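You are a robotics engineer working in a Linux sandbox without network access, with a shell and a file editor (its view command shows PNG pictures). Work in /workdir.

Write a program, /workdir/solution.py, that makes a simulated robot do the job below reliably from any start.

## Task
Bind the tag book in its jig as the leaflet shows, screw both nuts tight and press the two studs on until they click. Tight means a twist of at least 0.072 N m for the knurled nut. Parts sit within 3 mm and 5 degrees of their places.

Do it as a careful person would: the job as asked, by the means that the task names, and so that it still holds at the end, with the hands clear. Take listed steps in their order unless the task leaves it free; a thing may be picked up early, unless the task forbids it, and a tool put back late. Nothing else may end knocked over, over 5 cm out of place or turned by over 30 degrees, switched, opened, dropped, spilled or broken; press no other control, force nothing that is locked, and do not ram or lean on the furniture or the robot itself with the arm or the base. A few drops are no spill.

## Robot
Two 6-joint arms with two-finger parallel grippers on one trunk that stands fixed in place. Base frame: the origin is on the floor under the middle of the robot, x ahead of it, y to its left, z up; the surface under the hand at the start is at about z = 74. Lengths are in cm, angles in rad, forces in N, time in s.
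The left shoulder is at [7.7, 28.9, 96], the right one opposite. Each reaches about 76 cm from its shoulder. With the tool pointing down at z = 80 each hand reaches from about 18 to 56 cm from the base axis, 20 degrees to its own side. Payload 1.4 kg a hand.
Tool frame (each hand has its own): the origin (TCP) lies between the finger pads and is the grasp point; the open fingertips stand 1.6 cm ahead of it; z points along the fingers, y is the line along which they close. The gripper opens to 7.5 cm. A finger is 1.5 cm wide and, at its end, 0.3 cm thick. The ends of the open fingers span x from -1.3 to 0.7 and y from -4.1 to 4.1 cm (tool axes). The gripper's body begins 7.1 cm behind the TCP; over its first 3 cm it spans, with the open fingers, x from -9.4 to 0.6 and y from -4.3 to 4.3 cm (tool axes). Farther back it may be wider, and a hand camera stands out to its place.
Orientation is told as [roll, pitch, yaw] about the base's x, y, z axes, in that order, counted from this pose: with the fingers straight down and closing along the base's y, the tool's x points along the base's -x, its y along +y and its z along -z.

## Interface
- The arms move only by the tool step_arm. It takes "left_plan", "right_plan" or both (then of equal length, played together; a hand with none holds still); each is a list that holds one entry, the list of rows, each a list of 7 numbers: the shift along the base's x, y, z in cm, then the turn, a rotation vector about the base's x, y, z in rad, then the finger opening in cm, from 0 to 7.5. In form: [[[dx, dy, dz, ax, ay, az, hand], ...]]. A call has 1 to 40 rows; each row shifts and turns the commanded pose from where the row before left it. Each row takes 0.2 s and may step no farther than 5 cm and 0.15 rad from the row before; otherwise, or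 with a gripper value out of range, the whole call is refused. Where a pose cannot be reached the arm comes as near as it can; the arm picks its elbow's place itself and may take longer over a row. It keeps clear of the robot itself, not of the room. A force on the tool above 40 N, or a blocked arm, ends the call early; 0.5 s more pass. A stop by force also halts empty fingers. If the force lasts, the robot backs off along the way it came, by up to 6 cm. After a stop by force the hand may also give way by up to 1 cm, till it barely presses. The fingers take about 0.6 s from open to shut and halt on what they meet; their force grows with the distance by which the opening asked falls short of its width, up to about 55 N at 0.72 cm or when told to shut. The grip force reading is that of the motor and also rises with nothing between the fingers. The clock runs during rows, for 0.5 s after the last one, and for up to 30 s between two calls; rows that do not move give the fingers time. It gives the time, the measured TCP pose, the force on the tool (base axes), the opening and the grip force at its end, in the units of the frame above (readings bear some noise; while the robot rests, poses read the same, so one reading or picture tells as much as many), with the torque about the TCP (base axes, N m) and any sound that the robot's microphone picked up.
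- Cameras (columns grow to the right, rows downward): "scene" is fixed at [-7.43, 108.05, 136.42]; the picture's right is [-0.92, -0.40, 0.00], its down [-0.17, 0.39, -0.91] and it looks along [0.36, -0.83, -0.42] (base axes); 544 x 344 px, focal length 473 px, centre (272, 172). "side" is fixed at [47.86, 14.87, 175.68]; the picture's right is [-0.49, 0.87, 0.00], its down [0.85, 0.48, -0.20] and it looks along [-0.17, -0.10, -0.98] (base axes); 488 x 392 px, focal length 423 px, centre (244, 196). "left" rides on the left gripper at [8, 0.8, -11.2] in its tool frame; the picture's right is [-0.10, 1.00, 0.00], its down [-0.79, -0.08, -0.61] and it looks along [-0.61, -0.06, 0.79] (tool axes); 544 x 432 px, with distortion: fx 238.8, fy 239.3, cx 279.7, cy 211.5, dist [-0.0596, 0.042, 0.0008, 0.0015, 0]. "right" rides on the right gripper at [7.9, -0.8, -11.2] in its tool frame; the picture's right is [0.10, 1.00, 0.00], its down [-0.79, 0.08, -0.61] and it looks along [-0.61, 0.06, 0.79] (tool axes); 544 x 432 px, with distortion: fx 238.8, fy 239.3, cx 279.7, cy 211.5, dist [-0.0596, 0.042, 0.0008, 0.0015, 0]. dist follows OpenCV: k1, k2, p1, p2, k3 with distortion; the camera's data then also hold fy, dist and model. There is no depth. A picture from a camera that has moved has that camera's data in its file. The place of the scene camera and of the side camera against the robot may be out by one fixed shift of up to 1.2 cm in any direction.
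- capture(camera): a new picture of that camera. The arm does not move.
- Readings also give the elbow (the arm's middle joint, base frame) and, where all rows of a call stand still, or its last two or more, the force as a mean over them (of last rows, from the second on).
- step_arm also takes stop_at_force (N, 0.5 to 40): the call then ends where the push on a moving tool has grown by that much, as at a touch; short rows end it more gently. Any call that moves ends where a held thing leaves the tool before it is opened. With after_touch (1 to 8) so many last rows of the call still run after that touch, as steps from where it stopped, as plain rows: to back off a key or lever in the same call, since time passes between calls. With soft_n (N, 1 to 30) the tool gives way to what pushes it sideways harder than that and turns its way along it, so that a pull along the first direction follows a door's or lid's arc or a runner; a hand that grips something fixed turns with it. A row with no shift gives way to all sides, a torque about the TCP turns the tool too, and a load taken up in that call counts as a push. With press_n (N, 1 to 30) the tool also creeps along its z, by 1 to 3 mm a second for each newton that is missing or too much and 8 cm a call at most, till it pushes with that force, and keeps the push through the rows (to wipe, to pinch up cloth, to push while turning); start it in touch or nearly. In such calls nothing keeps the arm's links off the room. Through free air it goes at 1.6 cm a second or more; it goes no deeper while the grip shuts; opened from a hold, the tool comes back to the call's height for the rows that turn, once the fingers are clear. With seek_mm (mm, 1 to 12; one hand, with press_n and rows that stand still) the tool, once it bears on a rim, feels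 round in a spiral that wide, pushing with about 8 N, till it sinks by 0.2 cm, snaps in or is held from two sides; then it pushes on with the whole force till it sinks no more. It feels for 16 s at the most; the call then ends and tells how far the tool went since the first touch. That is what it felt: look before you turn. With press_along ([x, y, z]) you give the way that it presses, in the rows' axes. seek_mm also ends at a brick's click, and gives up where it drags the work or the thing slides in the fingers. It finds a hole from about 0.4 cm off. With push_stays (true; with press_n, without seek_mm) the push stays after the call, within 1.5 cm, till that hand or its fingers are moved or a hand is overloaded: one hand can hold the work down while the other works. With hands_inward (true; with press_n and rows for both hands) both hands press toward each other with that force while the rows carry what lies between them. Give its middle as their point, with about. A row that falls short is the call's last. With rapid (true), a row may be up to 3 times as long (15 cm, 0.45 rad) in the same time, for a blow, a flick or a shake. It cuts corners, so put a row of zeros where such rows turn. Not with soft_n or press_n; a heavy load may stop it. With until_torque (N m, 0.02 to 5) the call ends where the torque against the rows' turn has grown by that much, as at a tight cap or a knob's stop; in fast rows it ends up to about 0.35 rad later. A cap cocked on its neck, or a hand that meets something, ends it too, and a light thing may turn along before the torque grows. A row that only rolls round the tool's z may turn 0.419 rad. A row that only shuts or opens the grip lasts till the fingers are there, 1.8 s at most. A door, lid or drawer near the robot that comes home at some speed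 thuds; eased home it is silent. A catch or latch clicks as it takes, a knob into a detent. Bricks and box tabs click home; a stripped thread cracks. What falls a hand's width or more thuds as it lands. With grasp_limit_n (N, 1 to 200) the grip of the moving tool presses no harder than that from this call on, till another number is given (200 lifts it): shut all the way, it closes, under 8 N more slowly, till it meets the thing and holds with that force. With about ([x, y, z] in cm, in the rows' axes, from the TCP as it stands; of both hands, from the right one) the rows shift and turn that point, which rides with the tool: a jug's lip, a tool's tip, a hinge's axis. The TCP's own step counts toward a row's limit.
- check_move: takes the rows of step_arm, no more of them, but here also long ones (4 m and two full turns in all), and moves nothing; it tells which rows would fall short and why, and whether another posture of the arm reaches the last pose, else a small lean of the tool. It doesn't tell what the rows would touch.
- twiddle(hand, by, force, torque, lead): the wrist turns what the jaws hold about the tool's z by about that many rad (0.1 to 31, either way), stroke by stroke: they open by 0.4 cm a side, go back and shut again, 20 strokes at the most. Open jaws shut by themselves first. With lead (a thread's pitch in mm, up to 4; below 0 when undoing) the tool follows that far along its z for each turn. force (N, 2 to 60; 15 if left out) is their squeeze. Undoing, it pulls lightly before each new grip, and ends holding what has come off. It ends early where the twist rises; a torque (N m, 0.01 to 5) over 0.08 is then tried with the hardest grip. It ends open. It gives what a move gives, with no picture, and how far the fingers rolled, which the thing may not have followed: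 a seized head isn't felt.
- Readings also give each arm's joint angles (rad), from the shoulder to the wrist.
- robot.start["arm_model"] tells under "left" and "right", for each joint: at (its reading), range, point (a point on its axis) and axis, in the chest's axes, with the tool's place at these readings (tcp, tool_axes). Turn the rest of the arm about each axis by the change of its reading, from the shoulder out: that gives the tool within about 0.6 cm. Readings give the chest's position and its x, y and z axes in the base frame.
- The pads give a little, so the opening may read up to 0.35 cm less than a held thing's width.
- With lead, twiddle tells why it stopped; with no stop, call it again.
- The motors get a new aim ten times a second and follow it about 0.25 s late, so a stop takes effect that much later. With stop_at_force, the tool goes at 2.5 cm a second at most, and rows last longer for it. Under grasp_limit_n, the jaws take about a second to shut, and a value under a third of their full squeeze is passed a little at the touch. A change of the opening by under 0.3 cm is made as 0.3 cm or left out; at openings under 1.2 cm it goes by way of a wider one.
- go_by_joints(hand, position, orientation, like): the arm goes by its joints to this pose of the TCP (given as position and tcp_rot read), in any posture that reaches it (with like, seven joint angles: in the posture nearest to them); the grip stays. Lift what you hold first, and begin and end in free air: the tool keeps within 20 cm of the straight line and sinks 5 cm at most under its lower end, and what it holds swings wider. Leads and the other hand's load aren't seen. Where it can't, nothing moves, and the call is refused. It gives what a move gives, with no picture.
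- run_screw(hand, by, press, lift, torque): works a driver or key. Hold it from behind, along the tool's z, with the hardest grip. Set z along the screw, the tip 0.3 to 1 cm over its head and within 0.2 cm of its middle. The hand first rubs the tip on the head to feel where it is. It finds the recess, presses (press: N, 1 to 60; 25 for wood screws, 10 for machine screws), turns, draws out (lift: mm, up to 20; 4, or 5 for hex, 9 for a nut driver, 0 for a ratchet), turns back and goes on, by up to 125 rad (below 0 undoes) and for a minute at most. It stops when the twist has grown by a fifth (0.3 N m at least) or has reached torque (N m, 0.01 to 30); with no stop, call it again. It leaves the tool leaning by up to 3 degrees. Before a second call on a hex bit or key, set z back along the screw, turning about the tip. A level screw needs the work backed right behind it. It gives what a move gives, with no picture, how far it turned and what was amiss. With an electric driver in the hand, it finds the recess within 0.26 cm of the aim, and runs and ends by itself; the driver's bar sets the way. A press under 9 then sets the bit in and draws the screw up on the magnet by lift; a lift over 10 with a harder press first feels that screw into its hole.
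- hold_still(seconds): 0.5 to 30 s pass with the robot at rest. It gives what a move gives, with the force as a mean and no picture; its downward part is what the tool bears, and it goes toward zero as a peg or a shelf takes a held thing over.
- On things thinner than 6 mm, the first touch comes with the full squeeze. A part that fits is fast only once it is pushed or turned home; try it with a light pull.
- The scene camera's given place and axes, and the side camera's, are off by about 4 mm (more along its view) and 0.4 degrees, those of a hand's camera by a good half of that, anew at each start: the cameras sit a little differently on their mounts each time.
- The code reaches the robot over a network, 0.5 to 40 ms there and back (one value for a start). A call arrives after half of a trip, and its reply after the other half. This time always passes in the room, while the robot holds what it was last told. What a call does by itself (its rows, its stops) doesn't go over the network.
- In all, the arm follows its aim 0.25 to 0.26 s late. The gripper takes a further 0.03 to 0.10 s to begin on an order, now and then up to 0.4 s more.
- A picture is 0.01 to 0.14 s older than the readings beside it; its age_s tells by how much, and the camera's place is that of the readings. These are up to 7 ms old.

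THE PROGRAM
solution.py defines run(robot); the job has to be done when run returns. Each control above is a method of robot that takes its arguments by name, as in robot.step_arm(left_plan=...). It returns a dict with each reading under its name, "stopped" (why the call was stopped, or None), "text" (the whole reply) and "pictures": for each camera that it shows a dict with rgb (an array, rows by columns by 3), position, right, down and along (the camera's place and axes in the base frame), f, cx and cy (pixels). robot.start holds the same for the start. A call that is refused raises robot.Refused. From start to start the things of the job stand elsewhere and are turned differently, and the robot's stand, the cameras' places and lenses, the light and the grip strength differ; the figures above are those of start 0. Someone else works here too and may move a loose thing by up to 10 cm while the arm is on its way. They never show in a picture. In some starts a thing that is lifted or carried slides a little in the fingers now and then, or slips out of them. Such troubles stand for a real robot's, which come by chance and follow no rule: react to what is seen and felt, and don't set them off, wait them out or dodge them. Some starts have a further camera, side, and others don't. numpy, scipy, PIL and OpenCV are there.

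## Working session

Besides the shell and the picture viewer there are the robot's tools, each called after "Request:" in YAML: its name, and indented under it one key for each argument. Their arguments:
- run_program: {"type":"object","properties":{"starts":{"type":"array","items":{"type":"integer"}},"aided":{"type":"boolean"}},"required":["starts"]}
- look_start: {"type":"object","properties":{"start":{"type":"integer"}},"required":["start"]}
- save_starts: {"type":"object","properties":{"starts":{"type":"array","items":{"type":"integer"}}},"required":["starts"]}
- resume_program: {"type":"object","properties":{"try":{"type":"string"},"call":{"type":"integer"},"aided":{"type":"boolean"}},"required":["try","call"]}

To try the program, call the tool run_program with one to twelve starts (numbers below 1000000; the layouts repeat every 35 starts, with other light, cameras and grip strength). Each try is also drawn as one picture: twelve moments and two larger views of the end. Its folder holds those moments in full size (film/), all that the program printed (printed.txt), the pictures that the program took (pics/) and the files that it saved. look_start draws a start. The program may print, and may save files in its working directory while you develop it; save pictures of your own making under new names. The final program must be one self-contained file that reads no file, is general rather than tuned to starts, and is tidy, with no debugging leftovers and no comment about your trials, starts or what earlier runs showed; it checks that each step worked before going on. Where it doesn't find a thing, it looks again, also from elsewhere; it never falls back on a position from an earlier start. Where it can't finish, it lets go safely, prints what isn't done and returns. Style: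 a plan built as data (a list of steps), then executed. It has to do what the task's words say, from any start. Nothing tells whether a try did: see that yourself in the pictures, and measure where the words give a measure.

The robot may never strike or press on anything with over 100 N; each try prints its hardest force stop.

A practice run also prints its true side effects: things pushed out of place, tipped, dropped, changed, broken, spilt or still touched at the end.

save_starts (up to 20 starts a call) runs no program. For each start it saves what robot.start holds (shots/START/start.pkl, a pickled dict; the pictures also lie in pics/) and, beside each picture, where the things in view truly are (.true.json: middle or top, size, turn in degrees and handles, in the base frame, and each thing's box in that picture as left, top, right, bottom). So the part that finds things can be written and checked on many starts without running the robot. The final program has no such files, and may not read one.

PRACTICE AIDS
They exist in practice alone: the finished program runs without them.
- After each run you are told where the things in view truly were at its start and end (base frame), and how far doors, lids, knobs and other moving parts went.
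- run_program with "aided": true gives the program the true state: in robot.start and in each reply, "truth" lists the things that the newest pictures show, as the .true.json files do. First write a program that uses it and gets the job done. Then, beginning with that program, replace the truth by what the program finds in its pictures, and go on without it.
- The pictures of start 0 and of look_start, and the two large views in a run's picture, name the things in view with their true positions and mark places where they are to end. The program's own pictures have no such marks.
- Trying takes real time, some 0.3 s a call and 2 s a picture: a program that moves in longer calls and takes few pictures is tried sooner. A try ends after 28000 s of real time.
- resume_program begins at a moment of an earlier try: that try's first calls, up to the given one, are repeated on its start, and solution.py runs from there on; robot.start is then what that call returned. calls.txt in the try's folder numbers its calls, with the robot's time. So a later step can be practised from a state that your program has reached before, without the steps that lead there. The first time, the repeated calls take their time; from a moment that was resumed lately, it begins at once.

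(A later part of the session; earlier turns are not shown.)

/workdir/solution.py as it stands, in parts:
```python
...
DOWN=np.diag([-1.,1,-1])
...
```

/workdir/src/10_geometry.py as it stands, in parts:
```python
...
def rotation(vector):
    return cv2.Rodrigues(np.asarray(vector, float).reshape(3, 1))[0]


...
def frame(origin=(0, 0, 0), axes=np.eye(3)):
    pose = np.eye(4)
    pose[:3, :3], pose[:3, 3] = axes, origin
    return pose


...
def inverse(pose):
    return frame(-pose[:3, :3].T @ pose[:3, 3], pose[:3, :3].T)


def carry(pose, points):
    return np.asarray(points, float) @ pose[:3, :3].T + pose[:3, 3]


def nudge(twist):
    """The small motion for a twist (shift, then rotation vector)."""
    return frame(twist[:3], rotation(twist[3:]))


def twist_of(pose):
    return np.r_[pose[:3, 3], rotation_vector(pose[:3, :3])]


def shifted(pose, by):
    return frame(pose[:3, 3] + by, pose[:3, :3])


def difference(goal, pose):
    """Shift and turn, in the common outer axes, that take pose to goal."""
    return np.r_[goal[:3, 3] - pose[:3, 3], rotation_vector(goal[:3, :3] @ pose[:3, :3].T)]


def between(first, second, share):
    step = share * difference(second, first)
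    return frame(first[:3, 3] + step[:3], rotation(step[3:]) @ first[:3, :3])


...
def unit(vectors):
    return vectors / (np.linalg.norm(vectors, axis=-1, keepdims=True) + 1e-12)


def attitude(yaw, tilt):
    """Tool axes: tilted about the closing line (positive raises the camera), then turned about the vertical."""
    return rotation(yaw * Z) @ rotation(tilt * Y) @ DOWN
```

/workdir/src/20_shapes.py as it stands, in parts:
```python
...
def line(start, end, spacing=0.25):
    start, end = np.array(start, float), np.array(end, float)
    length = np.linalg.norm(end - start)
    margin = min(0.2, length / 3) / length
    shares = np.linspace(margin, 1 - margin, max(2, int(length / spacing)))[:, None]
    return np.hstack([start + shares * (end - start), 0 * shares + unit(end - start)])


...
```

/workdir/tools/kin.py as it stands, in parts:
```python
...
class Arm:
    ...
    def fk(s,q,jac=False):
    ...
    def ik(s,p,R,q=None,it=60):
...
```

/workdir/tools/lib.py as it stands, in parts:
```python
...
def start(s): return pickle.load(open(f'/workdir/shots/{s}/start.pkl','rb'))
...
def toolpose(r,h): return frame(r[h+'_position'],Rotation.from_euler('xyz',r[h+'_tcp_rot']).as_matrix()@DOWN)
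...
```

```bash
cd /workdir; ls runs/004_start0 runs/004_start0/pics runs/006_start10/pics; python3 -c "
import json,glob
for f in glob.glob('shots/0/pics/*.true.json'):
    print(f)
    for t in json.load(open(f))['things']: print({k:v for k,v in t.items()})
    break
"; cat solution.py | tail -40
```

```text
runs/004_start0:
calls.txt
film
film.png
log.pkl
pics
printed.txt
solution.py

runs/004_start0/pics:
000_left.json
000_left.png
000_right.json
000_right.png
000_scene.json
000_scene.png
000_side.json
000_side.png
002_left.json
002_left.png
004_left.json
004_left.png
007_left.json
007_left.png
009_left.json
009_left.png
011_left.json
011_left.png
014_left.json
014_left.png
016_left.json
016_left.png
018_left.json
018_left.png
021_left.json
021_left.png
022_scene.json
022_scene.png
026_left.json
026_left.png
028_left.json
028_left.png
030_left.json
030_left.png
033_right.json
033_right.png
035_right.json
035_right.png

runs/006_start10/pics:
000_left.json
000_left.png
000_right.json
000_right.png
000_scene.json
000_scene.png
000_side.json
000_side.png
005_left.json
005_left.png
007_left.json
007_left.png
009_left.json
009_left.png
011_left.json
011_left.png
014_left.json
014_left.png
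016_left.json
016_left.png
018_left.json
018_left.png
021_left.json
021_left.png
023_left.json
023_left.png
025_left.json
025_left.png
027_left.json
027_left.png
029_left.json
029_left.png
032_left.json
032_left.png
034_left.json
034_left.png
036_left.json
036_left.png
039_left.json
039_left.png
041_left.json
041_left.png
043_left.json
043_left.png
046_left.json
046_left.png
048_left.json
048_left.png
050_left.json
050_left.png
052_left.json
052_left.png
054_left.json
054_left.png
060_right.json
060_right.png
062_right.json
062_right.png
067_left.json
067_left.png
070_left.json
070_left.png
072_left.json
072_left.png
073_scene.json
073_scene.png
076_left.json
076_left.png
shots/0/pics/000_side.true.json
{'name': 'spacer bar', 'centre': [46.1, 40.1, 75.0], 'size': [1.4, 5.6, 0.8], 'yaw': -91.0, 'tilt': 0, 'foot_top_z': [74.6, 75.4], 'box': [339, 319, 356, 344]}
{'name': 'pink page', 'centre': [46.8, 28.9, 76.0], 'size': [12.4, 5.6, 1.1], 'yaw': -87.0, 'tilt': 0, 'foot_top_z': [75.5, 76.5], 'box': [275, 288, 333, 333]}
{'name': 'spacer bar', 'centre': [34.5, -25.5, 75.0], 'size': [1.4, 5.6, 0.8], 'yaw': -105.0, 'tilt': 0, 'foot_top_z': [74.6, 75.4], 'box': [121, 149, 135, 162]}
{'name': 'cream page', 'centre': [37.2, -14.6, 76.0], 'size': [12.4, 5.6, 1.1], 'yaw': -104.0, 'tilt': 0, 'foot_top_z': [75.5, 76.5], 'box': [140, 160, 189, 208]}
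{'name': 'spacer bar', 'centre': [36.9, 39.6, 75.0], 'size': [1.4, 5.6, 0.8], 'yaw': -85.0, 'tilt': 0, 'foot_top_z': [74.6, 75.4], 'box': [356, 282, 371, 307]}
{'name': 'gold page', 'centre': [37.6, 28.4, 76.0], 'size': [12.4, 5.6, 1.1], 'yaw': -87.0, 'tilt': 0, 'foot_top_z': [75.5, 76.5], 'box': [292, 252, 349, 296]}
{'name': 'spacer bar', 'centre': [43.4, -27.7, 75.0], 'size': [1.4, 5.6, 0.8], 'yaw': -99.0, 'tilt': 0, 'foot_top_z': [74.6, 75.4], 'box': [94, 168, 114, 189]}
{'name': 'teal front cover', 'centre': [46.1, -16.8, 75.9], 'size': [12.4, 5.6, 0.9], 'yaw': -104.0, 'tilt': 0, 'foot_top_z': [75.5, 76.4], 'box': [112, 187, 161, 236]}
{'name': 'knurled nut', 'centre': [52.9, 26.3, 75.3], 'size': [1.5, 1.5, 1.5], 'yaw': -87.0, 'tilt': 0, 'foot_top_z': [74.6, 76.1], 'box': [276, 324, 283, 331]}
{'name': 'knurled nut', 'centre': [52.6, -15.4, 75.3], 'size': [1.5, 1.5, 1.5], 'yaw': -104.0, 'tilt': 0, 'foot_top_z': [74.6, 76.1], 'box': [122, 233, 130, 240]}
{'name': 'red rose stud', 'centre': [53.2, 32.9, 75.6], 'size': [2.9, 2.9, 2.1], 'yaw': -87.0, 'tilt': 0, 'foot_top_z': [74.6, 76.6], 'box': [298, 337, 311, 351]}
{'name': 'blue jewel stud', 'centre': [51.6, -21.8, 75.3], 'size': [1.8, 1.8, 1.4], 'yaw': -104.0, 'tilt': 0, 'foot_top_z': [74.6, 76.0], 'box': [101, 215, 110, 223]}
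{'name': 'back cover', 'centre': [47.0, 6.0, 78.2], 'size': [12.4, 5.6, 5.7], 'yaw': -90.0, 'tilt': 0, 'foot_top_z': [75.4, 81.1], 'box': [189, 239, 244, 284]}
{'name': 'binding jig', 'centre': [47.0, 6.0, 74.8], 'size': [16.4, 9.2, 1.7], 'yaw': -90.0, 'tilt': 0, 'foot_top_z': [74.0, 75.7], 'box': [176, 227, 255, 295]}
{'name': 'cover tray', 'centre': [42.2, -20.0, 74.7], 'size': [25.0, 25.0, 1.5], 'yaw': -104.0, 'tilt': 0, 'foot_top_z': [74.0, 75.5], 'box': [60, 141, 206, 263]}
{'name': 'page tray', 'centre': [43.5, 32.7, 74.7], 'size': [25.0, 25.0, 1.5], 'yaw': -87.0, 'tilt': 0, 'foot_top_z': [74.0, 75.5], 'box': [251, 233, 395, 382]}
        s.log.append(dict(kind='go',h=h,cmd=s.cmd[h],r={k:v for k,v in s.r.items() if k!='pictures'}))
        if not quiet: print('go',h,np.round(p,2),'err',np.round(pm-p,2),np.round(np.degrees(Rot.from_matrix(Rm@R.T).as_rotvec()),1),s.r['stopped'],s.r[h+'_ft_force'],s.r[h+'_opening'])
        return s.r
    def cap(s,c,tag=''):
        r=s.robot.capture(camera=c)
        s.log.append(dict(kind='pic',cam=c,tag=tag,pic=r['pictures'][c],cmd=s.cmd.get(c),r={k:v for k,v in s.r.items() if k!='pictures'},truth=r.get('truth')))
        return r['pictures'][c]
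    def save(s): pickle.dump(s.log,open('log.pkl','wb'))
def run(robot):
    D=Dev(robot); L='left'; Rr='right'
    T={t['name']:t for t in robot.start['truth']}
    jx,jy=T['binding jig']['centre'][:2]
    rng=np.random.default_rng(int(robot.start['left_position'][0]*100))
    D.go(Rr,[30,-35,97])
    D.go(L,[jx-8,jy+10,95]);
    def series(h,cen,yaw,tilt,n,tag,op):
        for k in range(n):
            p=np.array(cen)+rng.uniform(-1,1,3)*[1.5,1.5,1.0]
            D.go(h,p,ori(yaw+rng.uniform(-3,3),tilt+rng.uniform(-3,3)),op,quiet=True); D.cap(h,tag)
    series(L,[jx-3,jy+3,90],0,-5,2,'N',7.5)
    series(L,[jx-2,jy+5,87],0,-20,3,'N',7.5)
    series(L,[jx-1,jy+5,87],-45,-20,2,'D',7.5)
    series(L,[jx,jy+5,86.5],-90,-25,6,'B',5.6)
    series(L,[jx,jy+3,92],-90,-10,2,'B',3)
    series(L,[jx-2,jy+5,92],0,-10,1,'N',0)
    series(L,[jx-1,jy+5,88],45,0,2,'D',1.5)
    series(L,[jx,jy+7,87],88,28,5,'A',5.6)
    D.go(L,[jx-8,jy+10,95],ori(0,0),7.5)
    r=robot.go_by_joints(hand=L,position=[36,10,90],orientation=[0,0,0]); D.r=r; D.cmd[L]=(np.array([36,10,90.]),ori(0,0)); print(r['clock'],r['left_position'],r['left_tcp_rot'])
    D.go(Rr,[36,-12,92],ori(90,-45)); D.cap(Rr,'finger')
    D.go(Rr,[36,-2,92],ori(90,-50)); D.cap(Rr,'finger')
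    D.go(Rr,[30,-30,97],ori(0,0))
    # push on a post's tip
    D.go(L,[jx-1.9,jy+9,86],ori(0,-15),0)
    D.go(L,[jx-1.9,jy+9,81.],ori(0,-15),0); D.cap(L,'push')
    D.go(L,[jx-1.9,jy+5,81.],v=0.5); D.cap(L,'push')
    D.go(L,[jx-1.9,jy+3,81.],v=0.5); D.cap(L,'push'); D.cap('scene')
    print([t for t in D.log[-1]['truth'] if 'back' in t['name']])
    D.go(L,[jx-1.9,jy+9,81.]); D.go(L,[jx-1.9,jy+9,90.]); D.cap(L,'push')
    D.save()
```

View /workdir/v/c.png

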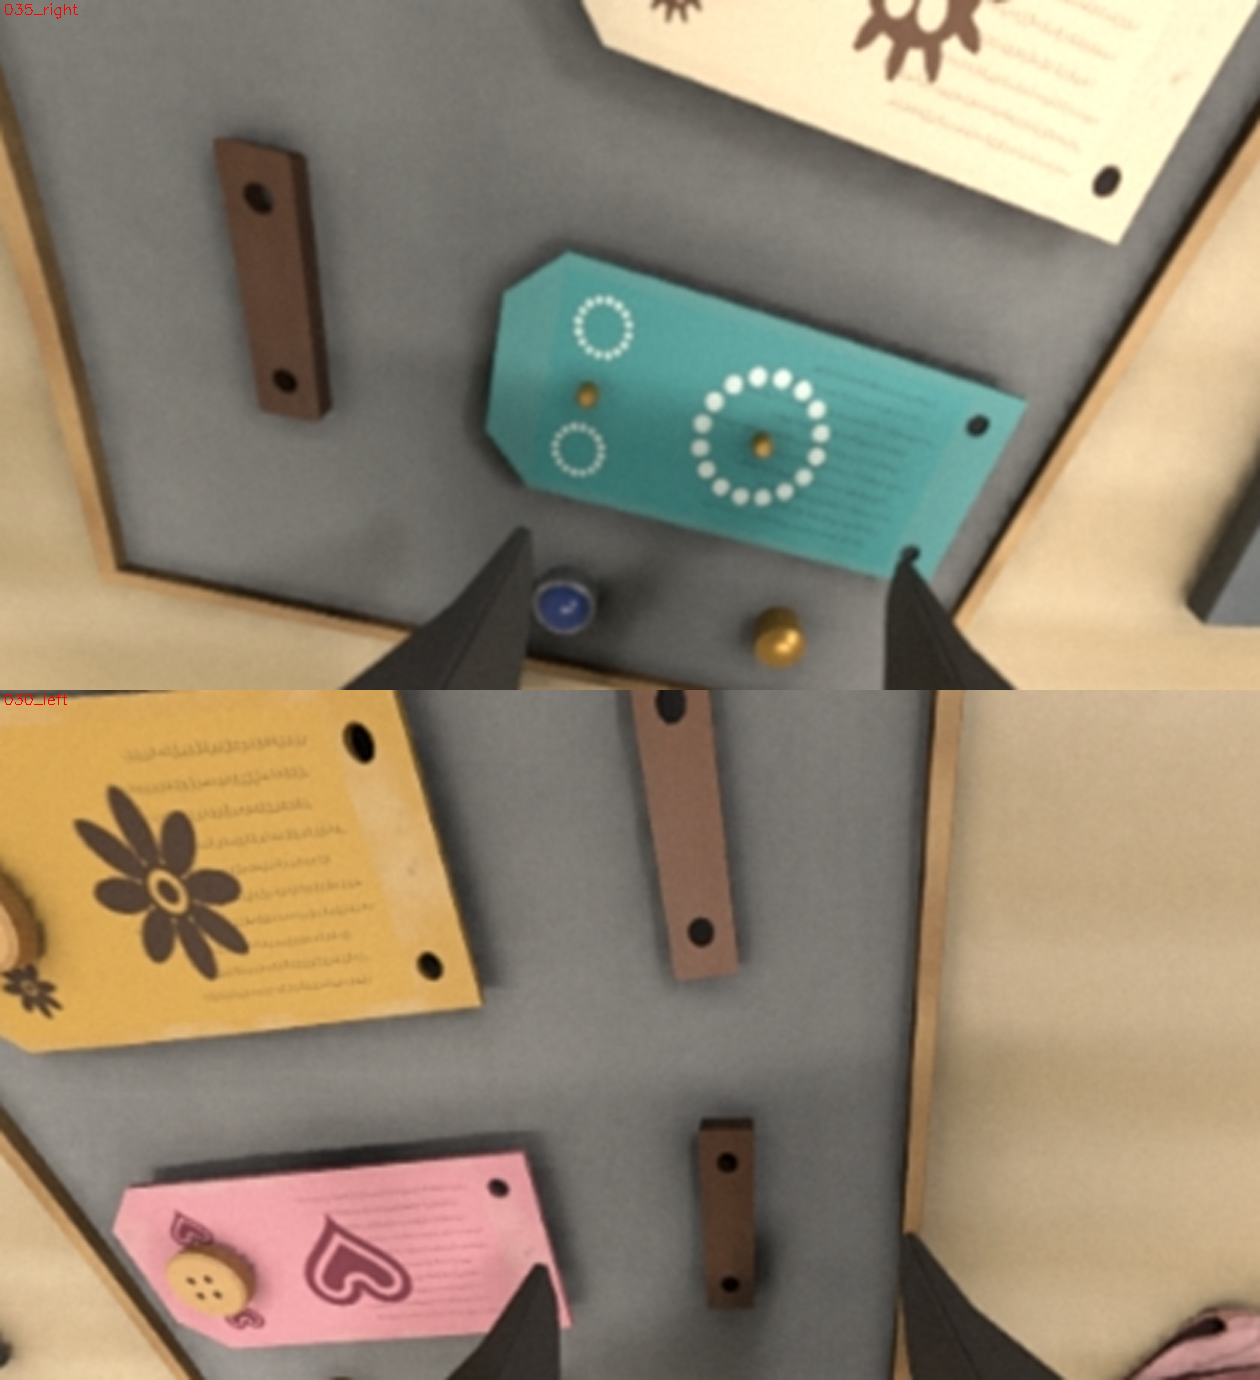

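View /workdir/start0/pics/000_side.png

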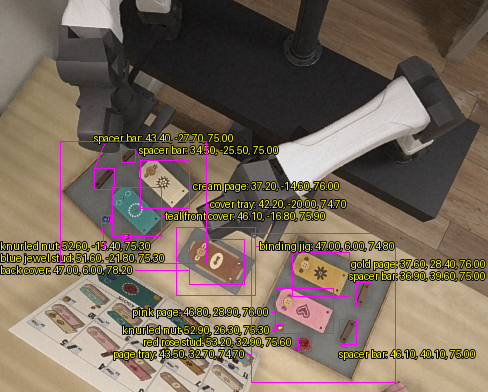

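```bash
cd /workdir/tools; cat > k1.py <<'E'
from lib import *
import kin
for run,s in (('005',0),('006',0),('006',10),('006',11)):
    d=start(s); A=kin.Arm(d['arm_model']['left'])
    L=[e for e in pickle.load(open(f'../runs/{run}_start{s}/log.pkl','rb')) if e['kind']=='go' and e['h']=='left']
    E=[];TAU=[];Q=[]
    for e in L[:-7]:
        T=toolpose(e['r'],'left'); q=np.array(e['r']['left_joint angles'])[kin.J]; qr=A.ik(T[:3,3],T[:3,:3],q)[0]; qc=A.ik(*e['cmd'],q)[0]
        Jm=A.fk(qr,True)[2]; w=np.r_[np.array(e['r']['left_ft_force'])/100,e['r']['left_ft_torque']]
        if np.abs(qc-qr).max()>0.06: continue
        E.append(qc-qr);TAU.append(-Jm.T@w);Q.append(qr)
    E=np.array(E);TAU=np.array(TAU);Q=np.array(Q)
    print(run,s,len(E))
    for j in range(6):
        k,b=np.polyfit(E[:,j],TAU[:,j],1); print('  j',j,'Kp %.1f b %.3f rms %.3f'%(k,b,np.std(TAU[:,j]-k*E[:,j]-b)),' e:',np.sort(np.round(E[:,j]*1000).astype(int))[::max(1,len(E)//22)])
print(d['arm_model']['left'])
print(e['r']['text'])
E
python3 k1.py
```

```text
005 0 104
  j 0 Kp 56.7 b -0.072 rms 0.403  e: [-7 -6 -5 -5 -4 -4 -4 -4 -3 -3 -3 -3 -2 -2 -2 -1 -1  0  1  2  2  3  4  5  6  7]
  j 1 Kp -12.7 b 0.036 rms 0.793  e: [-25 -22 -17 -12  -7  -1   1   4   6   8   9  10  12  13  14  15  16  18  19  20  21  23  24  26  28  30]
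  j 2 Kp 134.2 b 0.750 rms 0.745  e: [-32 -28 -25 -22 -22 -21 -19 -18 -16 -14 -12 -10  -9  -8  -6  -5  -4  -2  -1   2   3   3   4   5   6   8]
  j 3 Kp -80.0 b -0.048 rms 0.986  e: [-18  -9  -8  -7  -7  -6  -5  -4  -1   0   4   4   5   5   6   7   7   9   9  10  11  12  13  14  15  17]
  j 4 Kp 3.2 b 0.020 rms 0.170  e: [-22 -17 -17 -16 -16 -16 -16 -15 -14 -14 -13 -13 -12 -12 -12 -12 -12 -11 -11 -11 -11 -11 -10 -10  -9  -7]
  j 5 Kp 6.8 b -0.060 rms 0.203  e: [-10  -9  -8  -8  -8  -7  -7  -7  -7  -7  -6  -6  -5  -5  -4  -2   0   1   3   5   7   8   9  10  11  11]
006 0 24
  j 0 Kp 51.0 b 0.206 rms 0.597  e: [-9 -6 -6 -6 -5 -5 -5 -4 -3 -3 -3 -3 -2 -1 -1 -1 -1 -1  1  1  1  2  7  7]
  j 1 Kp -29.1 b -0.304 rms 0.763  e: [-36 -33 -26 -25 -24 -24 -22 -22 -20 -16  -8  -6  12  13  14  16  16  20  20  21  21  25  25  28]
  j 2 Kp 112.4 b -0.331 rms 1.237  e: [-28 -22 -19 -18 -16 -15 -14 -11  -8  -7  -5   0   4   5   8  10  10  12  13  16  22  23  32  43]
  j 3 Kp -113.3 b -0.614 rms 1.164  e: [-26 -23 -22 -21 -19 -14 -11 -11  -9  -9  -9  -5  -4  -3   0   1   3   7   8   9  10  11  13  16]
  j 4 Kp 8.7 b -0.020 rms 0.153  e: [-21 -20 -18 -17 -16 -15 -15 -13 -12 -11  -3  -2  -2   6   8   9  10  11  11  12  13  14  16  17]
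  j 5 Kp 0.4 b -0.039 rms 0.267  e: [-16 -16 -13 -13 -13 -11 -11 -10  -9  -9   1   2   4   4   5   7   7   7   8   8  11  12  15  16]
006 10 24
  j 0 Kp 28.6 b -0.017 rms 0.595  e: [-8 -6 -6 -6 -5 -5 -5 -5 -4 -4 -3 -3 -3 -2 -2 -1  0  0  2  2  3  3  3  4]
  j 1 Kp -27.0 b -0.296 rms 0.635  e: [-32 -30 -28 -27 -27 -24 -20 -18 -14 -14  -4  -3   8   9  15  17  18  19  21  27  28  32  32  33]
  j 2 Kp 119.3 b 0.519 rms 1.333  e: [-33 -33 -32 -28 -23 -22 -17 -14 -14 -11  -9  -9  -3  -1   0   3   3   3   4  11  12  14  14  18]
  j 3 Kp -107.5 b 0.237 rms 1.187  e: [-17 -14 -12 -12 -10  -7  -7  -5  -4  -4   4   4   5   6   7   8   9  15  16  21  22  22  23  23]
  j 4 Kp 5.3 b 0.025 rms 0.155  e: [-19 -17 -17 -16 -14 -13 -13 -13 -11 -11 -11 -10  -7  -5  -2   8   8   9   9  10  11  11  12  15]
  j 5 Kp 9.7 b -0.043 rms 0.254  e: [-17 -14 -14 -13 -13 -12 -11 -11 -10 -10  -9  -9  -8  -8  -7   2   5   6   8   9  10  10  11  14]
006 11 24
  j 0 Kp 0.4 b 0.035 rms 0.443  e: [-9 -9 -9 -8 -8 -7 -7 -6 -6 -6 -5 -5 -4 -2 -2  1  1  2  2  3  4  4  4  5]
  j 1 Kp -24.5 b -0.059 rms 0.757  e: [-29 -28 -26 -26 -26 -24 -20 -19 -16 -11  -9   2   2   8  11  16  17  17  21  21  22  23  24  30]
  j 2 Kp 135.7 b 0.386 rms 0.930  e: [-32 -27 -22 -21 -19 -14 -13 -10  -5  -2   1   2   2   3   4   5   8   9   9  12  12  13  21  23]
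  j 3 Kp -77.8 b 0.139 rms 1.363  e: [-18 -17 -13 -13 -13 -11  -9  -8  -7  -5  -5  -3  -2   4   7   8   9  10  10  14  15  16  18  21]
  j 4 Kp 6.9 b 0.001 rms 0.159  e: [-14 -13 -13 -12  -9  -8  -6  -4  -2  -1   1   2   4   4   4   6   6   8  10  10  10  11  11  14]
  j 5 Kp 8.3 b -0.104 rms 0.212  e: [-13 -12 -11 -11 -11 -10 -10  -9  -9  -8  -4   5   5   5   6   6   6   8   9   9   9   9  11  12]
{'at': [0.77231, 0.30281, 0.0, 1.35071, 1.48266, 1.5605, 0.76219], 'range': [[-2.58309, 3.01942], [-1.53589, 2.05949], [0.0, 0.0], [0.03491, 3.05433], [-1.53589, 1.53589], [0.03491, 3.10669], [-2.05949, 2.05949]], 'point': [[6.0, 30.0, -4.09], [7.43, 28.6, 0.0], [7.43, 28.6, 0.0], [13.07, 23.11, 25.2], [30.91, 5.73, 29.16], [33.78, 2.94, 21.78], [30.93, 5.66, 18.23]], 'axis': [[0.0, 0.0, -1.0], [0.6978, 0.7163, 0.0], [0.0, 0.0, 0.0], [0.6978, 0.7163, 0.0], [0.6978, 0.7163, 0.0], [0.7163, -0.6978, 0.0055], [0.0032, 0.0112, 0.9999]], 'slides': [False, False, False, False, False, False, False], 'tcp': [26.49, 5.56, 5.14], 'tool_axes': [[-0.9999, 0.0101, 0.0031], [0.01, 0.9999, -0.0112], [-0.0032, -0.0112, -0.9999]]}
clock: 42.2
left_position: [43.02, 7.64, 86.8]
left_tcp_rot: [-0.005, 0.503, 1.56]
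left_ft_force: [-3.5, 2.4, 1.3]
left_mean force: [-5.27, 1.93, 0.81]
left_ft_torque: [-0.04, 0.0, -0.06]
left_opening: 5.59
left_grasp_force: 0.0
left_joint angles: [0.276, 0.531, 0.0, 1.785, 0.677, 1.089, 1.874]
left_elbow: [20.81, 25.8, 118.82]
right_position: [30.38, -34.87, 96.86]
right_tcp_rot: [0.002, 0.007, -0.002]
right_ft_force: [3.5, -0.1, 0.7]
right_mean force: [3.29, -0.41, 0.44]
right_ft_torque: [-0.08, 0.01, -0.08]
right_opening: 7.49
right_grasp_force: 0.0
right_joint angles: [-0.168, 0.082, 0.0, 1.785, 1.279, 1.571, -0.166]
right_elbow: [10.1, -30.7, 122.31]
left joints allow a turn about the tool's z of: [4.014, 0.0]
chest position: [-0.01, -0.0, 96.0]
chest axes: [[1.0, 0.0, 0.0], [0.0, 1.0, 0.0], [0.0, 0.0, 1.0]]
```

```bash
cd /workdir/tools; cat > k2.py <<'E'
from lib import *
import kin
for run,s in (('005',0),('006',10)):
    d=start(s); A=kin.Arm(d['arm_model']['left'])
    L=[e for e in pickle.load(open(f'../runs/{run}_start{s}/log.pkl','rb')) if e['kind']=='go' and e['h']=='left']
    E=[];TF=[];TT=[];Q=[]
    for e in L[:-7]:
        T=toolpose(e['r'],'left'); q=np.array(e['r']['left_joint angles'])[kin.J]; qr=A.ik(T[:3,3],T[:3,:3],q)[0]; qc=A.ik(*e['cmd'],q)[0]
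        Jm=A.fk(qr,True)[2]
        if np.abs(qc-qr).max()>0.06: continue
        E.append(qc-qr);TF.append(-Jm[:3].T@np.array(e['r'].get('left_mean force',e['r']['left_ft_force']))/100);TT.append(-Jm[3:].T@e['r']['left_ft_torque']);Q.append(qr)
    E=np.array(E);TF=np.array(TF);TT=np.array(TT);Q=np.array(Q)
    print(run,s,len(E))
    for j in range(6):
        M=np.c_[TF[:,j],TT[:,j],np.ones(len(E))]; c=np.linalg.lstsq(M,E[:,j]*1000,rcond=None)[0]; print(j,c,np.std(M@c-E[:,j]*1000),np.std(E[:,j]*1000))
    M=np.c_[E,np.ones(len(E))]; c=np.linalg.lstsq(M,TF+TT,rcond=None)[0]; print(c.T.round(1),np.std(M@c-TF-TT,axis=0))
E
python3 k2.py
```

```text
005 0 104
0 [  0.977 -69.168   0.989] 1.9934057021725873 3.746783017874461
1 [-2.597 24.29   9.806] 14.13747206265839 14.513235549521506
2 [  5.546 -16.501  -6.548] 4.847038986876649 11.187270811957806
3 [ -0.831 128.436   4.227] 4.150826810372067 8.540188421539362
4 [ 0.681 96.442 -5.661] 2.762455632487634 4.200055744835173
5 [  7.25  132.289   0.887] 3.953699500766962 6.96963820517508
[[ 34.8 -12.2   7.6 -12.1 -13.8   7.7  -0. ]
 [ 17.7   8.3  60.7 -15.3 -30.1 -12.6   0. ]
 [  1.6 -40.8 101.8 -17.8 -52.5  -6.7   0.3]
 [ -7.4 -42.4  61.7  -7.9 -38.4  -0.4   0.2]
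 [-19.    5.7   1.5   4.1   9.4  -1.4   0. ]
 [ 17.3  -8.7   7.1  -3.5  -4.   -6.6   0. ]] [0.264 0.312 0.492 0.337 0.101 0.078]
006 10 24
0 [ 2.21  15.794 -2.281] 3.0956036853393867 3.3169937260605407
1 [ -3.135 230.24   -1.717] 14.477094167662791 22.599643241949497
2 [  5.033 -25.999  -5.619] 8.94393115625211 15.648867007793141
3 [ -1.695 113.471   2.896] 7.511301377661548 12.663071412039855
4 [ -8.464 167.091  -1.316] 3.686393457015023 11.43462166946325
5 [  4.294 146.224  -1.65 ] 6.00199663054793 9.898486154613645
[[ 24.1 -11.8 -17.9 -27.8  -8.   16.6   0. ]
 [ 19.2  -4.7  29.4  -5.6  -7.4  -6.4  -0. ]
 [ 24.1 -73.7  22.4  -3.5 -22.    6.7   0. ]
 [ 25.8 -70.2   0.4  -5.4 -14.6  -1.8  -0. ]
 [-13.2   7.5  13.5   8.3   8.7  -8.6   0. ]
 [ 17.1   0.7  -4.1  -3.3  -7.5  13.2  -0. ]] [0.272 0.478 0.886 0.642 0.053 0.226]
```

```bash
cd /workdir/tools; cat > e2.py <<'E'
from lib import *
import kin
rows=pickle.load(open('e1.pkl','rb'))
for run,s in (('006',0),('006',10),('006',11)):
    A=kin.Arm(start(s)['arm_model']['left'])
    R=[r for r in rows if r['run']==run and r['s']==s and r['fit']['backed']>0.72]
    print(run,s,len(R),np.round([r['fit']['backed'] for r in R],2))
    def grav(q):
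        # horizontal levers of a point near the gripper and of the links
        p,Rt,Jm=A.fk(q,True); c=p-Rt[:,2]*11-Rt[:,0]*3
        return (Jm[:3]+np.cross(Jm[3:].T,c-p).T)[2]/10
    def res(x,use,raw=False):
        out=[]
        for r in R:
            e=r['qc']-r['qr']
            q=r['qr']+x[:6]*.01+use[0]*x[6:12]*.01*grav(r['qr'])+use[1]*x[12:18]*.01*np.tanh(e/np.array([3,15,15,10,8,8])*1000)
            p,Rt=A.fk(q); cam=frame(p,Rt)@r['mount']@nudge(use[2]*x[18:24]*[.1,.1,.1,.01,.01,.01])
            TJ=r['TJ']@nudge(np.r_[x[24:26],0,0,0,0]*.05)
            tw=twist_of(inverse(r['fit']['pose'])@inverse(cam)@TJ)
            out.append(tw if raw else tw/[.03,.03,.03,.003,.003,.003])
        return np.array(out) if raw else np.r_[np.ravel(out),x[:6]/4,x[6:12],x[12:18],x[18:]]
    for use in ((0,0,0),(1,0,0),(0,1,0),(1,1,0),(1,1,1)):
        o=least_squares(res,np.zeros(26),args=(use,),loss='soft_l1'); r=res(o.x,use,True)
        print(use,'rms',(np.sqrt((r**2).mean(0))*[10,10,10,1000,1000,1000]).round(1),'off',(o.x[:6]*10).round(0),'g',(o.x[6:12]*10).round(1),'b',(o.x[12:18]*10).round(1),o.x[18:].round(1) if use[2] else '')
E
python3 e2.py
```

```text
006 0 23 [0.85 0.87 0.83 0.86 0.86 0.78 0.89 0.87 0.87 0.88 0.87 0.85 0.82 0.87 0.92 0.87 0.98 0.92 0.98 0.99 0.98 0.98 0.98]
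(0, 0, 0) rms [0.8 1.1 0.5 4.5 3.9 3.6] off [ -7.  -3.   0. -17. -34.  35.] g [ 0. -0.  0. -0. -0. -0.] b [-0. -0.  0.  0.  0.  0.] 
(1, 0, 0) rms [0.5 1.2 0.6 4.5 4.6 3.4] off [-10. -27.   2. -19. -36.  31.] g [ -0.   -4.3  -3.5  -4.5 -15.1   0.2] b [-0.  0.  0.  0.  0.  0.] 
(0, 1, 0) rms [0.7 0.9 0.5 3.8 4.  3. ] off [-10.  -4.   2. -16. -35.  33.] g [-0. -0.  0. -0.  0. -0.] b [-2.5 -0.8 -0.9 -0.1 -2.3 -0.8] 
(1, 1, 0) rms [0.4 0.9 0.5 4.4 5.1 2.7] off [-14. -46.   6. -21. -37.  29.] g [  0.   -7.4  -5.2  -2.2 -19.5  -0.1] b [-2.5 -1.4 -1.3 -0.7 -2.6 -0.6] 
(1, 1, 1) rms [0.4 0.6 0.5 4.  5.3 2.7] off [-17. -32.  31. -24. -37.  28.] g [ -0.   -4.6   3.8   0.8 -14.9  -0.2] b [-2.5 -0.6 -0.3  0.5 -1.9 -1. ] [-0.3  0.6 -1.7  0.  -0.2  0.1  3.1 -1.4]
006 10 22 [0.93 0.81 0.82 0.82 0.85 0.79 0.81 0.84 0.91 0.85 0.84 0.84 0.93 0.85 0.86 0.93 0.93 0.96 0.96 0.98 0.99 0.99]
(0, 0, 0) rms [0.9 0.9 0.6 4.1 4.1 3.6] off [ 3.  3.  2. 39. -1. -2.] g [-0.  0.  0. -0.  0.  0.] b [ 0.  0. -0.  0.  0.  0.] 
(1, 0, 0) rms [0.6 0.9 0.6 3.8 4.2 3.5] off [  0.  16. -12.  41.  -2.  -6.] g [-0.   2.6 -3.5 -9.6 -6.3  0.1] b [-0. -0. -0. -0.  0.  0.] 
(0, 1, 0) rms [0.5 0.6 0.4 3.2 4.4 2.4] off [ 3.  0.  6. 38. -2. -2.] g [-0. -0.  0. -0.  0. -0.] b [-3.2 -0.8  1.7  0.4 -2.4 -2. ] 
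(1, 1, 0) rms [0.3 0.5 0.4 3.3 4.6 2.5] off [  1.   5. -22.  41.  -1.  -4.] g [ 0.  -0.3 -7.1 -6.2  2.2  0.1] b [-3.3 -1.6 -0.  -0.8 -2.4 -1.6] 
(1, 1, 1) rms [0.2 0.4 0.4 3.2 3.4 2.3] off [ -5.  16.  -8.  45.   1. -10.] g [ 0.   1.1  1.  -8.8 10.1 -0.1] b [-3.9 -1.5  0.2 -0.5 -2.4 -1.8] [ -0.   -0.6  -1.1  -0.4  -0.2  -0.2 -14.7  -0.2]
006 11 23 [0.81 0.8  0.83 0.85 0.84 0.84 0.86 0.89 0.87 0.9  0.9  0.91 0.89 0.93 0.93 0.86 0.93 0.9  0.98 0.97 0.99 0.99 0.97]
(0, 0, 0) rms [0.9 1.1 0.5 2.6 3.9 2.9] off [  3.  -7.   6. -25.   2.   8.] g [ 0. -0. -0.  0. -0. -0.] b [-0.  0. -0.  0.  0. -0.] 
(1, 0, 0) rms [0.9 1.  0.5 2.5 3.6 2.8] off [  2. -33.   8. -29.   1.   7.] g [ -0.   -4.7  -3.4  -3.3 -11.9   0.2] b [ 0. -0.  0. -0.  0. -0.] 
(0, 1, 0) rms [0.5 0.6 0.4 2.8 3.5 1.6] off [  1.  -1.  -3. -23.   2.   8.] g [-0.  0. -0. -0.  0. -0.] b [-3.2 -1.2 -0.7  0.1 -1.7 -1.3] 
(1, 1, 0) rms [0.4 0.5 0.4 2.4 3.4 1.3] off [ -0. -29.  -6. -26.   1.   6.] g [  0.   -4.9  -5.7  -4.4 -14.2   0.1] b [-3.3 -1.5 -0.7 -0.2 -1.7 -0.6] 
(1, 1, 1) rms [0.3 0.3 0.4 2.5 3.1 1.2] off [ -0. -21.   3. -27.   2.   5.] g [ -0.   -3.7  -1.5  -3.3 -11.9   0.1] b [-3.1 -1.3 -0.3 -0.3 -1.4 -1.2] [ 0.   0.2 -0.9  0.  -0.1 -0.2 11.3 -0.3]
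```

```bash
cd /workdir; cat > src/40_arm.py <<'E'


# ---------------------------------------------------------------- arms

MOVING = [0, 1, 3, 4, 5, 6]                                 # the joints that exist, out of the seven readings
FRICTION = np.array([5, 27, 20, 15, 13, 10]) * 1e-3         # how far its aim must lead a joint to move it
BACKLASH = np.array([3, 1, 0, 0, 2, 1.3]) * 1e-3            # how far a link trails its motor
SPARE = np.array([0.1, 0.1, 0.33, 0.09, 0.1, 0.07])         # kept free at the ends of each joint's range
OPEN = 7.5


class Interrupted(Exception):
    """A move ended early, or what was expected is not there."""


class Arm:
    """One arm, steered joint by joint so that friction and the errors of its readings can be allowed for."""

    def __init__(self, robot, side):
        self.robot, self.side = robot, side
        model = robot.start["arm_model"][side]
        chest = frame(robot.start["chest position"], np.array(robot.start["chest axes"]).T)
        self.zero, self.limits = np.array(model["at"])[MOVING], np.array(model["range"])[MOVING].T
        self.points = carry(chest, np.array(model["point"])[MOVING])
        self.axes = unit(np.array(model["axis"])[MOVING] @ chest[:3, :3].T)
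        self.rest = chest @ frame(model["tcp"], Rotation.from_matrix(np.array(model["tool_axes"]).T).as_matrix())
        self.offsets = np.zeros(6)                          # true joint angles less their readings
        self.way = np.zeros(6)                              # the way that each joint last moved
        self.lead = np.c_[np.zeros(6), FRICTION]            # per joint: middle and half width of its dead band
        self.doubt = np.array([np.diag([f, 0.25 * f]) ** 2 for f in FRICTION])
        self.read(robot.start)
        self.aim, self.grip = self.joints.copy(), OPEN

    def forward(self, angles, rates=False):
        link, axes, points = np.eye(4), [], []
        for axis, point, angle in zip(self.axes, self.points, angles - self.zero):
            axes.append(link[:3, :3] @ axis)
            points.append(carry(link, point))
            turn = rotation(angle * axis)
            link = link @ frame(point - turn @ point, turn)
        pose = link @ self.rest
        return (pose, np.vstack([np.cross(axes, pose[:3, 3] - points).T, np.transpose(axes)])) if rates else pose

    def solve(self, pose, near=None):
        """Joint angles for a pose, or None."""
        angles = np.array([self.zero[0], 0.8, 1.2, 1.0, 1.57, 0.0] if near is None else near)
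        weights = np.array([1, 1, 1, 20, 20, 20])
        for _ in range(40):
            reached, rates = self.forward(angles, True)
            error, rates = difference(pose, reached) * weights, rates * weights[:, None]
            if np.linalg.norm(error) < 1e-3:
                return angles
            step = np.linalg.solve(rates.T @ rates + 0.2 * np.eye(6), rates.T @ error)
            angles = angles + step * min(1, 0.4 / np.abs(step).max())
            angles[2] = max(angles[2], 0.2)
        return None

    def room(self, *poses):
        """The least angle that any joint has to spare at these poses; negative if one is out of reach."""
        least, angles = np.inf, None
        for pose in poses:
            angles = self.solve(pose, angles)
            if angles is None:
                return -1.0
            read = angles - self.offsets
            least = min(least, (np.minimum(read - self.limits[0], self.limits[1] - read) - SPARE).min())
        return least

    def read(self, reply):
        self.reply = reply
        pose = frame(reply[self.side + "_position"],
                     Rotation.from_euler("xyz", reply[self.side + "_tcp_rot"]).as_matrix() @ DOWN)
        coarse = np.array(reply[self.side + "_joint angles"])[MOVING]
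        fine = self.solve(pose, coarse)
        self.joints = coarse if fine is None else fine
        self.opening = reply[self.side + "_opening"]

    @property
    def angles(self):
        return self.joints + self.offsets - BACKLASH * self.way

    @property
    def pose(self):
        return self.forward(self.angles)

    def send(self, aims, grip=None, still=1, **options):
        """Command these motor angles one row after the other."""
        self.grip = self.grip if grip is None else grip
        poses, rows = [self.forward(aim) for aim in [self.aim, *aims]], []
        for before, after in zip(poses, poses[1:]):
            step = difference(after, before)
            count = int(max(np.linalg.norm(step[:3]) / 4.9, np.linalg.norm(step[3:]) / 0.147)) + 1
            rows += [[*map(float, step / count), self.grip]] * count
        rows += [[0, 0, 0, 0, 0, 0, self.grip]] * still
        self.aim = aims[-1] if len(aims) else self.aim
        for first in range(0, len(rows), 40):
            self.read(self.robot.step_arm(**{self.side + "_plan": [rows[first:first + 40]]}, **options))
            if self.reply["stopped"]:
                self.aim = self.joints + self.lead[:, 0]
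                self.doubt[:, 0, 0] += FRICTION ** 2
                raise Interrupted(f"the {self.side} arm stopped: {self.reply['stopped']}")

    def follow(self, path, grip=None, still=1, free=True, **options):
        """Lead the joints through these true angles. A move in free air also teaches their friction."""
        began, way, aims = self.joints, np.zeros(6), []
        last = self.angles
        for angles in path:
            moves = np.abs(angles - last) > 4e-4
            way, last = np.where(moves, np.sign(angles - last), way), np.where(moves, angles, last)
            led = angles - self.offsets + self.lead[:, 0] + way * (self.lead[:, 1] + BACKLASH)
            aims.append(np.where(way, led, self.aim))
        self.send(aims, grip, still, **options)
        moved = self.joints - began
        followed = (moved * way > 5e-4) | (np.abs(moved) > 0.02)
        self.way = np.where(followed & (way != 0), way, self.way)
        if free:
            self.learn(way, followed, np.linalg.norm(moved))

    def learn(self, way, followed, distance):
        self.doubt[:, 0, 0] += (0.002 + 0.02 * min(distance, 0.5)) ** 2
        for joint in np.flatnonzero(way):
            rates = np.array([1, way[joint]])
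            surprise = self.aim[joint] - self.joints[joint] - rates @ self.lead[joint]
            if not followed[joint]:
                surprise = way[joint] * (max(surprise * way[joint], 0) + 0.001)
            gain = self.doubt[joint] @ rates / (rates @ self.doubt[joint] @ rates + 0.0007 ** 2)
            self.lead[joint] += gain * surprise
            self.doubt[joint] -= np.outer(gain, rates @ self.doubt[joint])
        self.lead[:, 1] = np.clip(self.lead[:, 1], 0.4 * FRICTION, 1.8 * FRICTION)

    def reach(self, pose, near=None):
        angles = self.solve(pose, near)
        if angles is None:
            raise Interrupted(f"the {self.side} arm cannot reach {pose[:3, 3].round()}")
        return angles

    def shares(self, pose, turn, speed):
        """Shares of the way for each row of a move that starts and ends gently."""
        distance = np.linalg.norm(pose[:3, 3] - self.pose[:3, 3])
        count = int(1.5 * max(distance / speed, turn / 0.13)) + 2
        return (1 - np.cos(np.linspace(0, np.pi, count + 1)[1:])) / 2

    def slide(self, pose, speed=1.5, **options):
        """Move the tool along a straight line."""
        began, path = self.pose, [self.angles]
        for share in self.shares(pose, np.linalg.norm(difference(pose, began)[3:]), speed):
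            path.append(self.reach(between(began, pose, share), path[-1]))
        self.follow(path[1:], **options)

    def swing(self, pose, speed=4.0, **options):
        """Move far by the joints, while the tool's height changes evenly."""
        first, last, path = self.angles, self.reach(pose), []
        low, high = self.pose[2, 3], pose[2, 3]
        for share in self.shares(pose, np.abs(last - first).max(), speed):
            angles = first + share * (last - first)
            passed = self.forward(angles)
            level = self.solve(shifted(passed, (low + share * (high - low) - passed[2, 3]) * Z), angles)
            path.append(angles if level is None else level)
        self.follow(path, **options)

    def settle(self, pose, within=0.06, tries=8):
        """Creep up on a pose till the tool is that near to it."""
        goal = self.reach(pose, self.angles)
        for _ in range(tries):
            error = difference(pose, self.pose)
            if np.linalg.norm(error * [1, 1, 0.6, 4, 4, 6]) < within:
                return
            off = np.abs(goal - self.angles) * [50, 45, 45, 25, 20, 10] > within / 2.5
            self.follow([np.where(off, goal, self.angles)], still=2)
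E
cat > exp/dev.py <<'E'


# ---------------------------------------------------------------- dev only
import pickle, traceback
np.set_printoptions(linewidth=200, suppress=True, precision=2)
LOG = []
def note(kind, **data): LOG.append(dict(kind=kind, **data))
class Tap:
    def __init__(s, robot): s.robot, s.start, s.Refused, s.n = robot, robot.start, robot.Refused, 0
    def __getattr__(s, name):
        f = getattr(s.robot, name)
        def call(**kw):
            r = f(**kw); s.n += 1
            note('call', n=s.n, name=name, kw=kw, r={k: v for k, v in r.items() if k != 'pictures'},
                 cams={c: {k: v for k, v in p.items() if k != 'rgb'} for c, p in r.get('pictures', {}).items()})
            return r
        return call
def run(robot):
    tap = Tap(robot)
    note('start', r={k: v for k, v in robot.start.items() if k != 'pictures'})
    try: main(tap)
    except Exception: print(traceback.format_exc()[-900:])
    finally: pickle.dump(LOG, open('log.pkl', 'wb'))
E
cat > build.sh <<'E'
#!/bin/bash
# usage: build.sh exp/file.py  -> dev build with that main
cd /workdir; cat src/[0-6]*.py exp/dev.py "$@" > solution.py; python3 -m py_compile solution.py && wc -l solution.py
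E
chmod +x build.sh
cat > exp/x1.py <<'E'
def main(robot):
    A=Arm(robot,'left'); rng=np.random.default_rng(1)
    for k,(p,yaw,tilt) in enumerate([([47,11,86],-90,-25),([46,40,82],-90,-25),([37,34,82],-90,-20),([47,11,86],90,30),([52,26,82],0,-25)]):
        G=frame(p,attitude(np.radians(yaw),np.radians(tilt)))
        A.swing(G); print('swing',(difference(G,A.pose)*[10,10,10,1e3,1e3,1e3]).round(1),'lead',(A.lead.T*1000).round(0).tolist())
        for d in ([0,0,0],[.3,0,0],[0,.1,0],[-.1,-.1,0],[0,0,-.5],[0,0,-.5],[.2,.2,2]):
            G=shifted(G,d); n=robot.n; A.settle(G,0.04); print('   ',d,robot.n-n,(difference(G,A.pose)*[10,10,10,1e3,1e3,1e3]).round(1))
        G=shifted(G,[0,0,-4]); A.slide(G); print('   slide',(difference(G,A.pose)*[10,10,10,1e3,1e3,1e3]).round(1))
        G=shifted(G,[0,0,7]); A.slide(G); print('   slide',(difference(G,A.pose)*[10,10,10,1e3,1e3,1e3]).round(1))
E
./build.sh exp/x1.py
```

```text
542 solution.py
```

Request:
run_program:
  starts: [0]

```text
start 0: the program ran to its end; ended at 335 s after 268 calls; force stops 0; side effects: none; picture: runs/007_start0/film.png
truly, at the start (base frame, cm): spacer bar middle [46.1, 40.1, 75.0], turned -91.0 degrees; pink page middle [46.8, 28.9, 76.0], turned -87.0 degrees; spacer bar middle [34.5, -25.5, 75.0], turned -105.0 degrees; cream page middle [37.2, -14.6, 76.0], turned -104.0 degrees; spacer bar middle [36.9, 39.6, 75.0], turned -85.0 degrees; gold page middle [37.6, 28.4, 76.0], turned -87.0 degrees; spacer bar middle [43.4, -27.7, 75.0], turned -99.0 degrees; teal front cover middle [46.1, -16.8, 75.9], turned -104.0 degrees; knurled nut middle [52.9, 26.3, 75.3], turned -87.0 degrees; knurled nut middle [52.6, -15.4, 75.3], turned -104.0 degrees; red rose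 stud middle [53.2, 32.9, 75.6], turned -87.0 degrees; blue jewel stud middle [51.6, -21.8, 75.3], turned -104.0 degrees; back cover middle [47.0, 6.0, 78.2], turned -90.0 degrees; binding jig middle [47.0, 6.0, 74.8], turned -90.0 degrees; cover tray middle [42.2, -20.0, 74.7], turned -104.0 degrees; page tray middle [43.5, 32.7, 74.7], turned -87.0 degrees
truly, at the end (base frame, cm): spacer bar middle [46.1, 40.1, 75.0], turned -91.0 degrees; pink page middle [46.8, 28.9, 76.0], turned -87.0 degrees; spacer bar middle [34.5, -25.5, 75.0], turned -105.0 degrees; cream page middle [37.2, -14.6, 76.0], turned -104.0 degrees; spacer bar middle [36.9, 39.6, 75.0], turned -85.0 degrees; gold page middle [37.6, 28.4, 76.0], turned -87.0 degrees; spacer bar middle [43.4, -27.7, 75.0], turned -99.0 degrees; teal front cover middle [46.1, -16.8, 75.9], turned -104.0 degrees; knurled nut middle [52.9, 26.3, 75.3], turned -87.0 degrees; knurled nut middle [52.6, -15.4, 75.3], turned -104.0 degrees; red rose stud middle [53.2, 32.9, 75.6], turned -87.0 degrees; blue jewel stud middle [51.6, -21.8, 75.3], turned -104.0 degrees; page tray middle [43.5, 32.7, 74.7], turned -87.0 degrees; back cover middle [47.0, 6.0, 78.2], turned -90.0 degrees; binding jig middle [47.0, 6.0, 74.8], turned -90.0 degrees; tag book leaflet middle [69.4, 4.4, 87.3], turned -91.0 degrees
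 [-0.1, -0.1, 0] 8 [-0.1  1.2  0.6  0.2 -2.5  1.4]
    [0, 0, -0.5] 8 [ 0.3  0.2  0.1 -2.5  0.3  0. ]
    [0, 0, -0.5] 8 [-0.5  0.4 -0.8 -1.9  5.3  0.8]
    [0.2, 0.2, 2] 8 [-2.4  1.1  0.  -1.1  4.2  3.2]
   slide [ 0.1 -0.  -1.9  5.2  5.8  2.3]
   slide [-0.   1.4  1.9 -0.8 -2.9 -0.4]
swing [ 3.3 -0.8 -1.8 -2.5 -2.  -2.8] lead [[1.0, 5.0, -14.0, 2.0, -4.0, -2.0], [5.0, 23.0, 11.0, 7.0, 14.0, 8.0]]
    [0, 0, 0] 5 [-0.1 -0.2 -0.1 -0.1 -0.9 -1.3]
    [0.3, 0, 0] 1 [0.2 0.1 0.2 0.2 2.8 3.9]
    [0, 0.1, 0] 8 [-0.5 -0.7 -1.6 -1.9 -2.8 -4.5]
    [-0.1, -0.1, 0] 6 [-0.2 -0.2 -0.1  1.5  1.6 -0.5]
    [0, 0, -0.5] 8 [ 1.3  0.7  0.6  4.1 -4.8  1.6]
    [0, 0, -0.5] 8 [-1.2 -0.6  0.1  0.3  5.6  2.6]
    [0.2, 0.2, 2] 8 [-0.2 -0.  -0.2 -0.1  0.9  3.9]
   slide [-0.8 -0.6 -2.2 -3.8  3.9  5.3]
   slide [-0.4 -0.7  2.4 -4.9  0.8 -5.2]
swing [-0.3  0.6 -1.7  2.1  1.7  4.6] lead [[-2.0, 3.0, -1.0, -2.0, -4.0, 0.0], [5.0, 23.0, 11.0, 7.0, 14.0, 9.0]]
    [0, 0, 0] 8 [-1.8 -0.2 -4.   0.1 14.9 -2.1]
    [0.3, 0, 0] 8 [-2.7 -1.4 -3.4 -4.9 12.1  0.1]
    [0, 0.1, 0] 8 [-1.4 -0.5 -1.6 -3.8  2.9  1.4]
    [-0.1, -0.1, 0] 8 [  2.4   1.5   4.2   8.8 -12.9   3. ]
    [0, 0, -0.5] 8 [ 0.2  0.3 -0.7  0.1  2.6 -0.7]
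    [0, 0, -0.5] 8 [-1.6 -1.  -2.7 -6.9 10.2  3.6]
    [0.2, 0.2, 2] 8 [-1.4 -0.2  0.3 -3.3  3.7  2.6]
   slide [ 0.6  0.4  2.3  2.8 -1.7 -1.4]
   slide [ 0.9 -0.6 -0.6 -0.9  3.7  3.1]
swing [-2.2  0.6 -1.4 -1.4  2.   1.7] lead [[-0.0, -5.0, 7.0, -4.0, -3.0, 5.0], [5.0, 20.0, 11.0, 7.0, 14.0, 8.0]]
    [0, 0, 0] 8 [ 0.4  0.3  1.1  1.3 -1.7  1.7]
    [0.3, 0, 0] 8 [ 0.4 -0.1  0.8 -1.5 -1.7  1.8]
    [0, 0.1, 0] 3 [-0.1 -0.2  0.2  3.3 -1.3 -0.5]
    [-0.1, -0.1, 0] 8 [-0.4 -0.2 -0.6  0.5  2.6 -1.6]
    [0, 0, -0.5] 8 [-0.7 -0.1 -1.9  1.6  2.4  0.5]
    [0, 0, -0.5] 8 [-0.2  0.2 -1.4 -1.8  4.1 -0.6]
    [0.2, 0.2, 2] 8 [-0.6 -0.7 -0.9 -6.7  6.1  0.3]
   slide [ 0.7 -1.4 -1.8  1.6 -7.5 -2.7]
   slide [-1.1 -0.4  3.   3.2 -0.6 -6.9]
swing [ 0.7 -0.2 -3.1 -0.3  4.5 -0.6] lead [[-1.0, 1.0, -6.0, -0.0, -1.0, -3.0], [5.0, 20.0, 11.0, 7.0, 14.0, 8.0]]
    [0, 0, 0] 1 [-0.1 -0.2  0.1 -1.2 -2.2  1. ]
    [0.3, 0, 0] 8 [ 0.5 -0.5 -0.1 -7.  -1.5 -2.8]
    [0, 0.1, 0] 8 [-0.  -0.4  1.8 -2.1 -2.5 -2.4]
    [-0.1, -0.1, 0] 8 [ 0.6  0.3  1.5 -2.1 -2.5 -2.4]
    [0, 0, -0.5] 8 [-0.8 -0.6 -0.5 -2.3  2.5 -5.7]
    [0, 0, -0.5] 8 [ 0.3  0.8 -0.3  1.6 -0.2  0.2]
    [0.2, 0.2, 2] 8 [ 2.3  0.3  2.  -3.9 -4.5  0.7]
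   slide [-2.6 -0.2 -2.2  3.4 -2.2  0.1]
   slide [ 0.8 -0.5  5.3 -5.2  0.5 -0.9]
```

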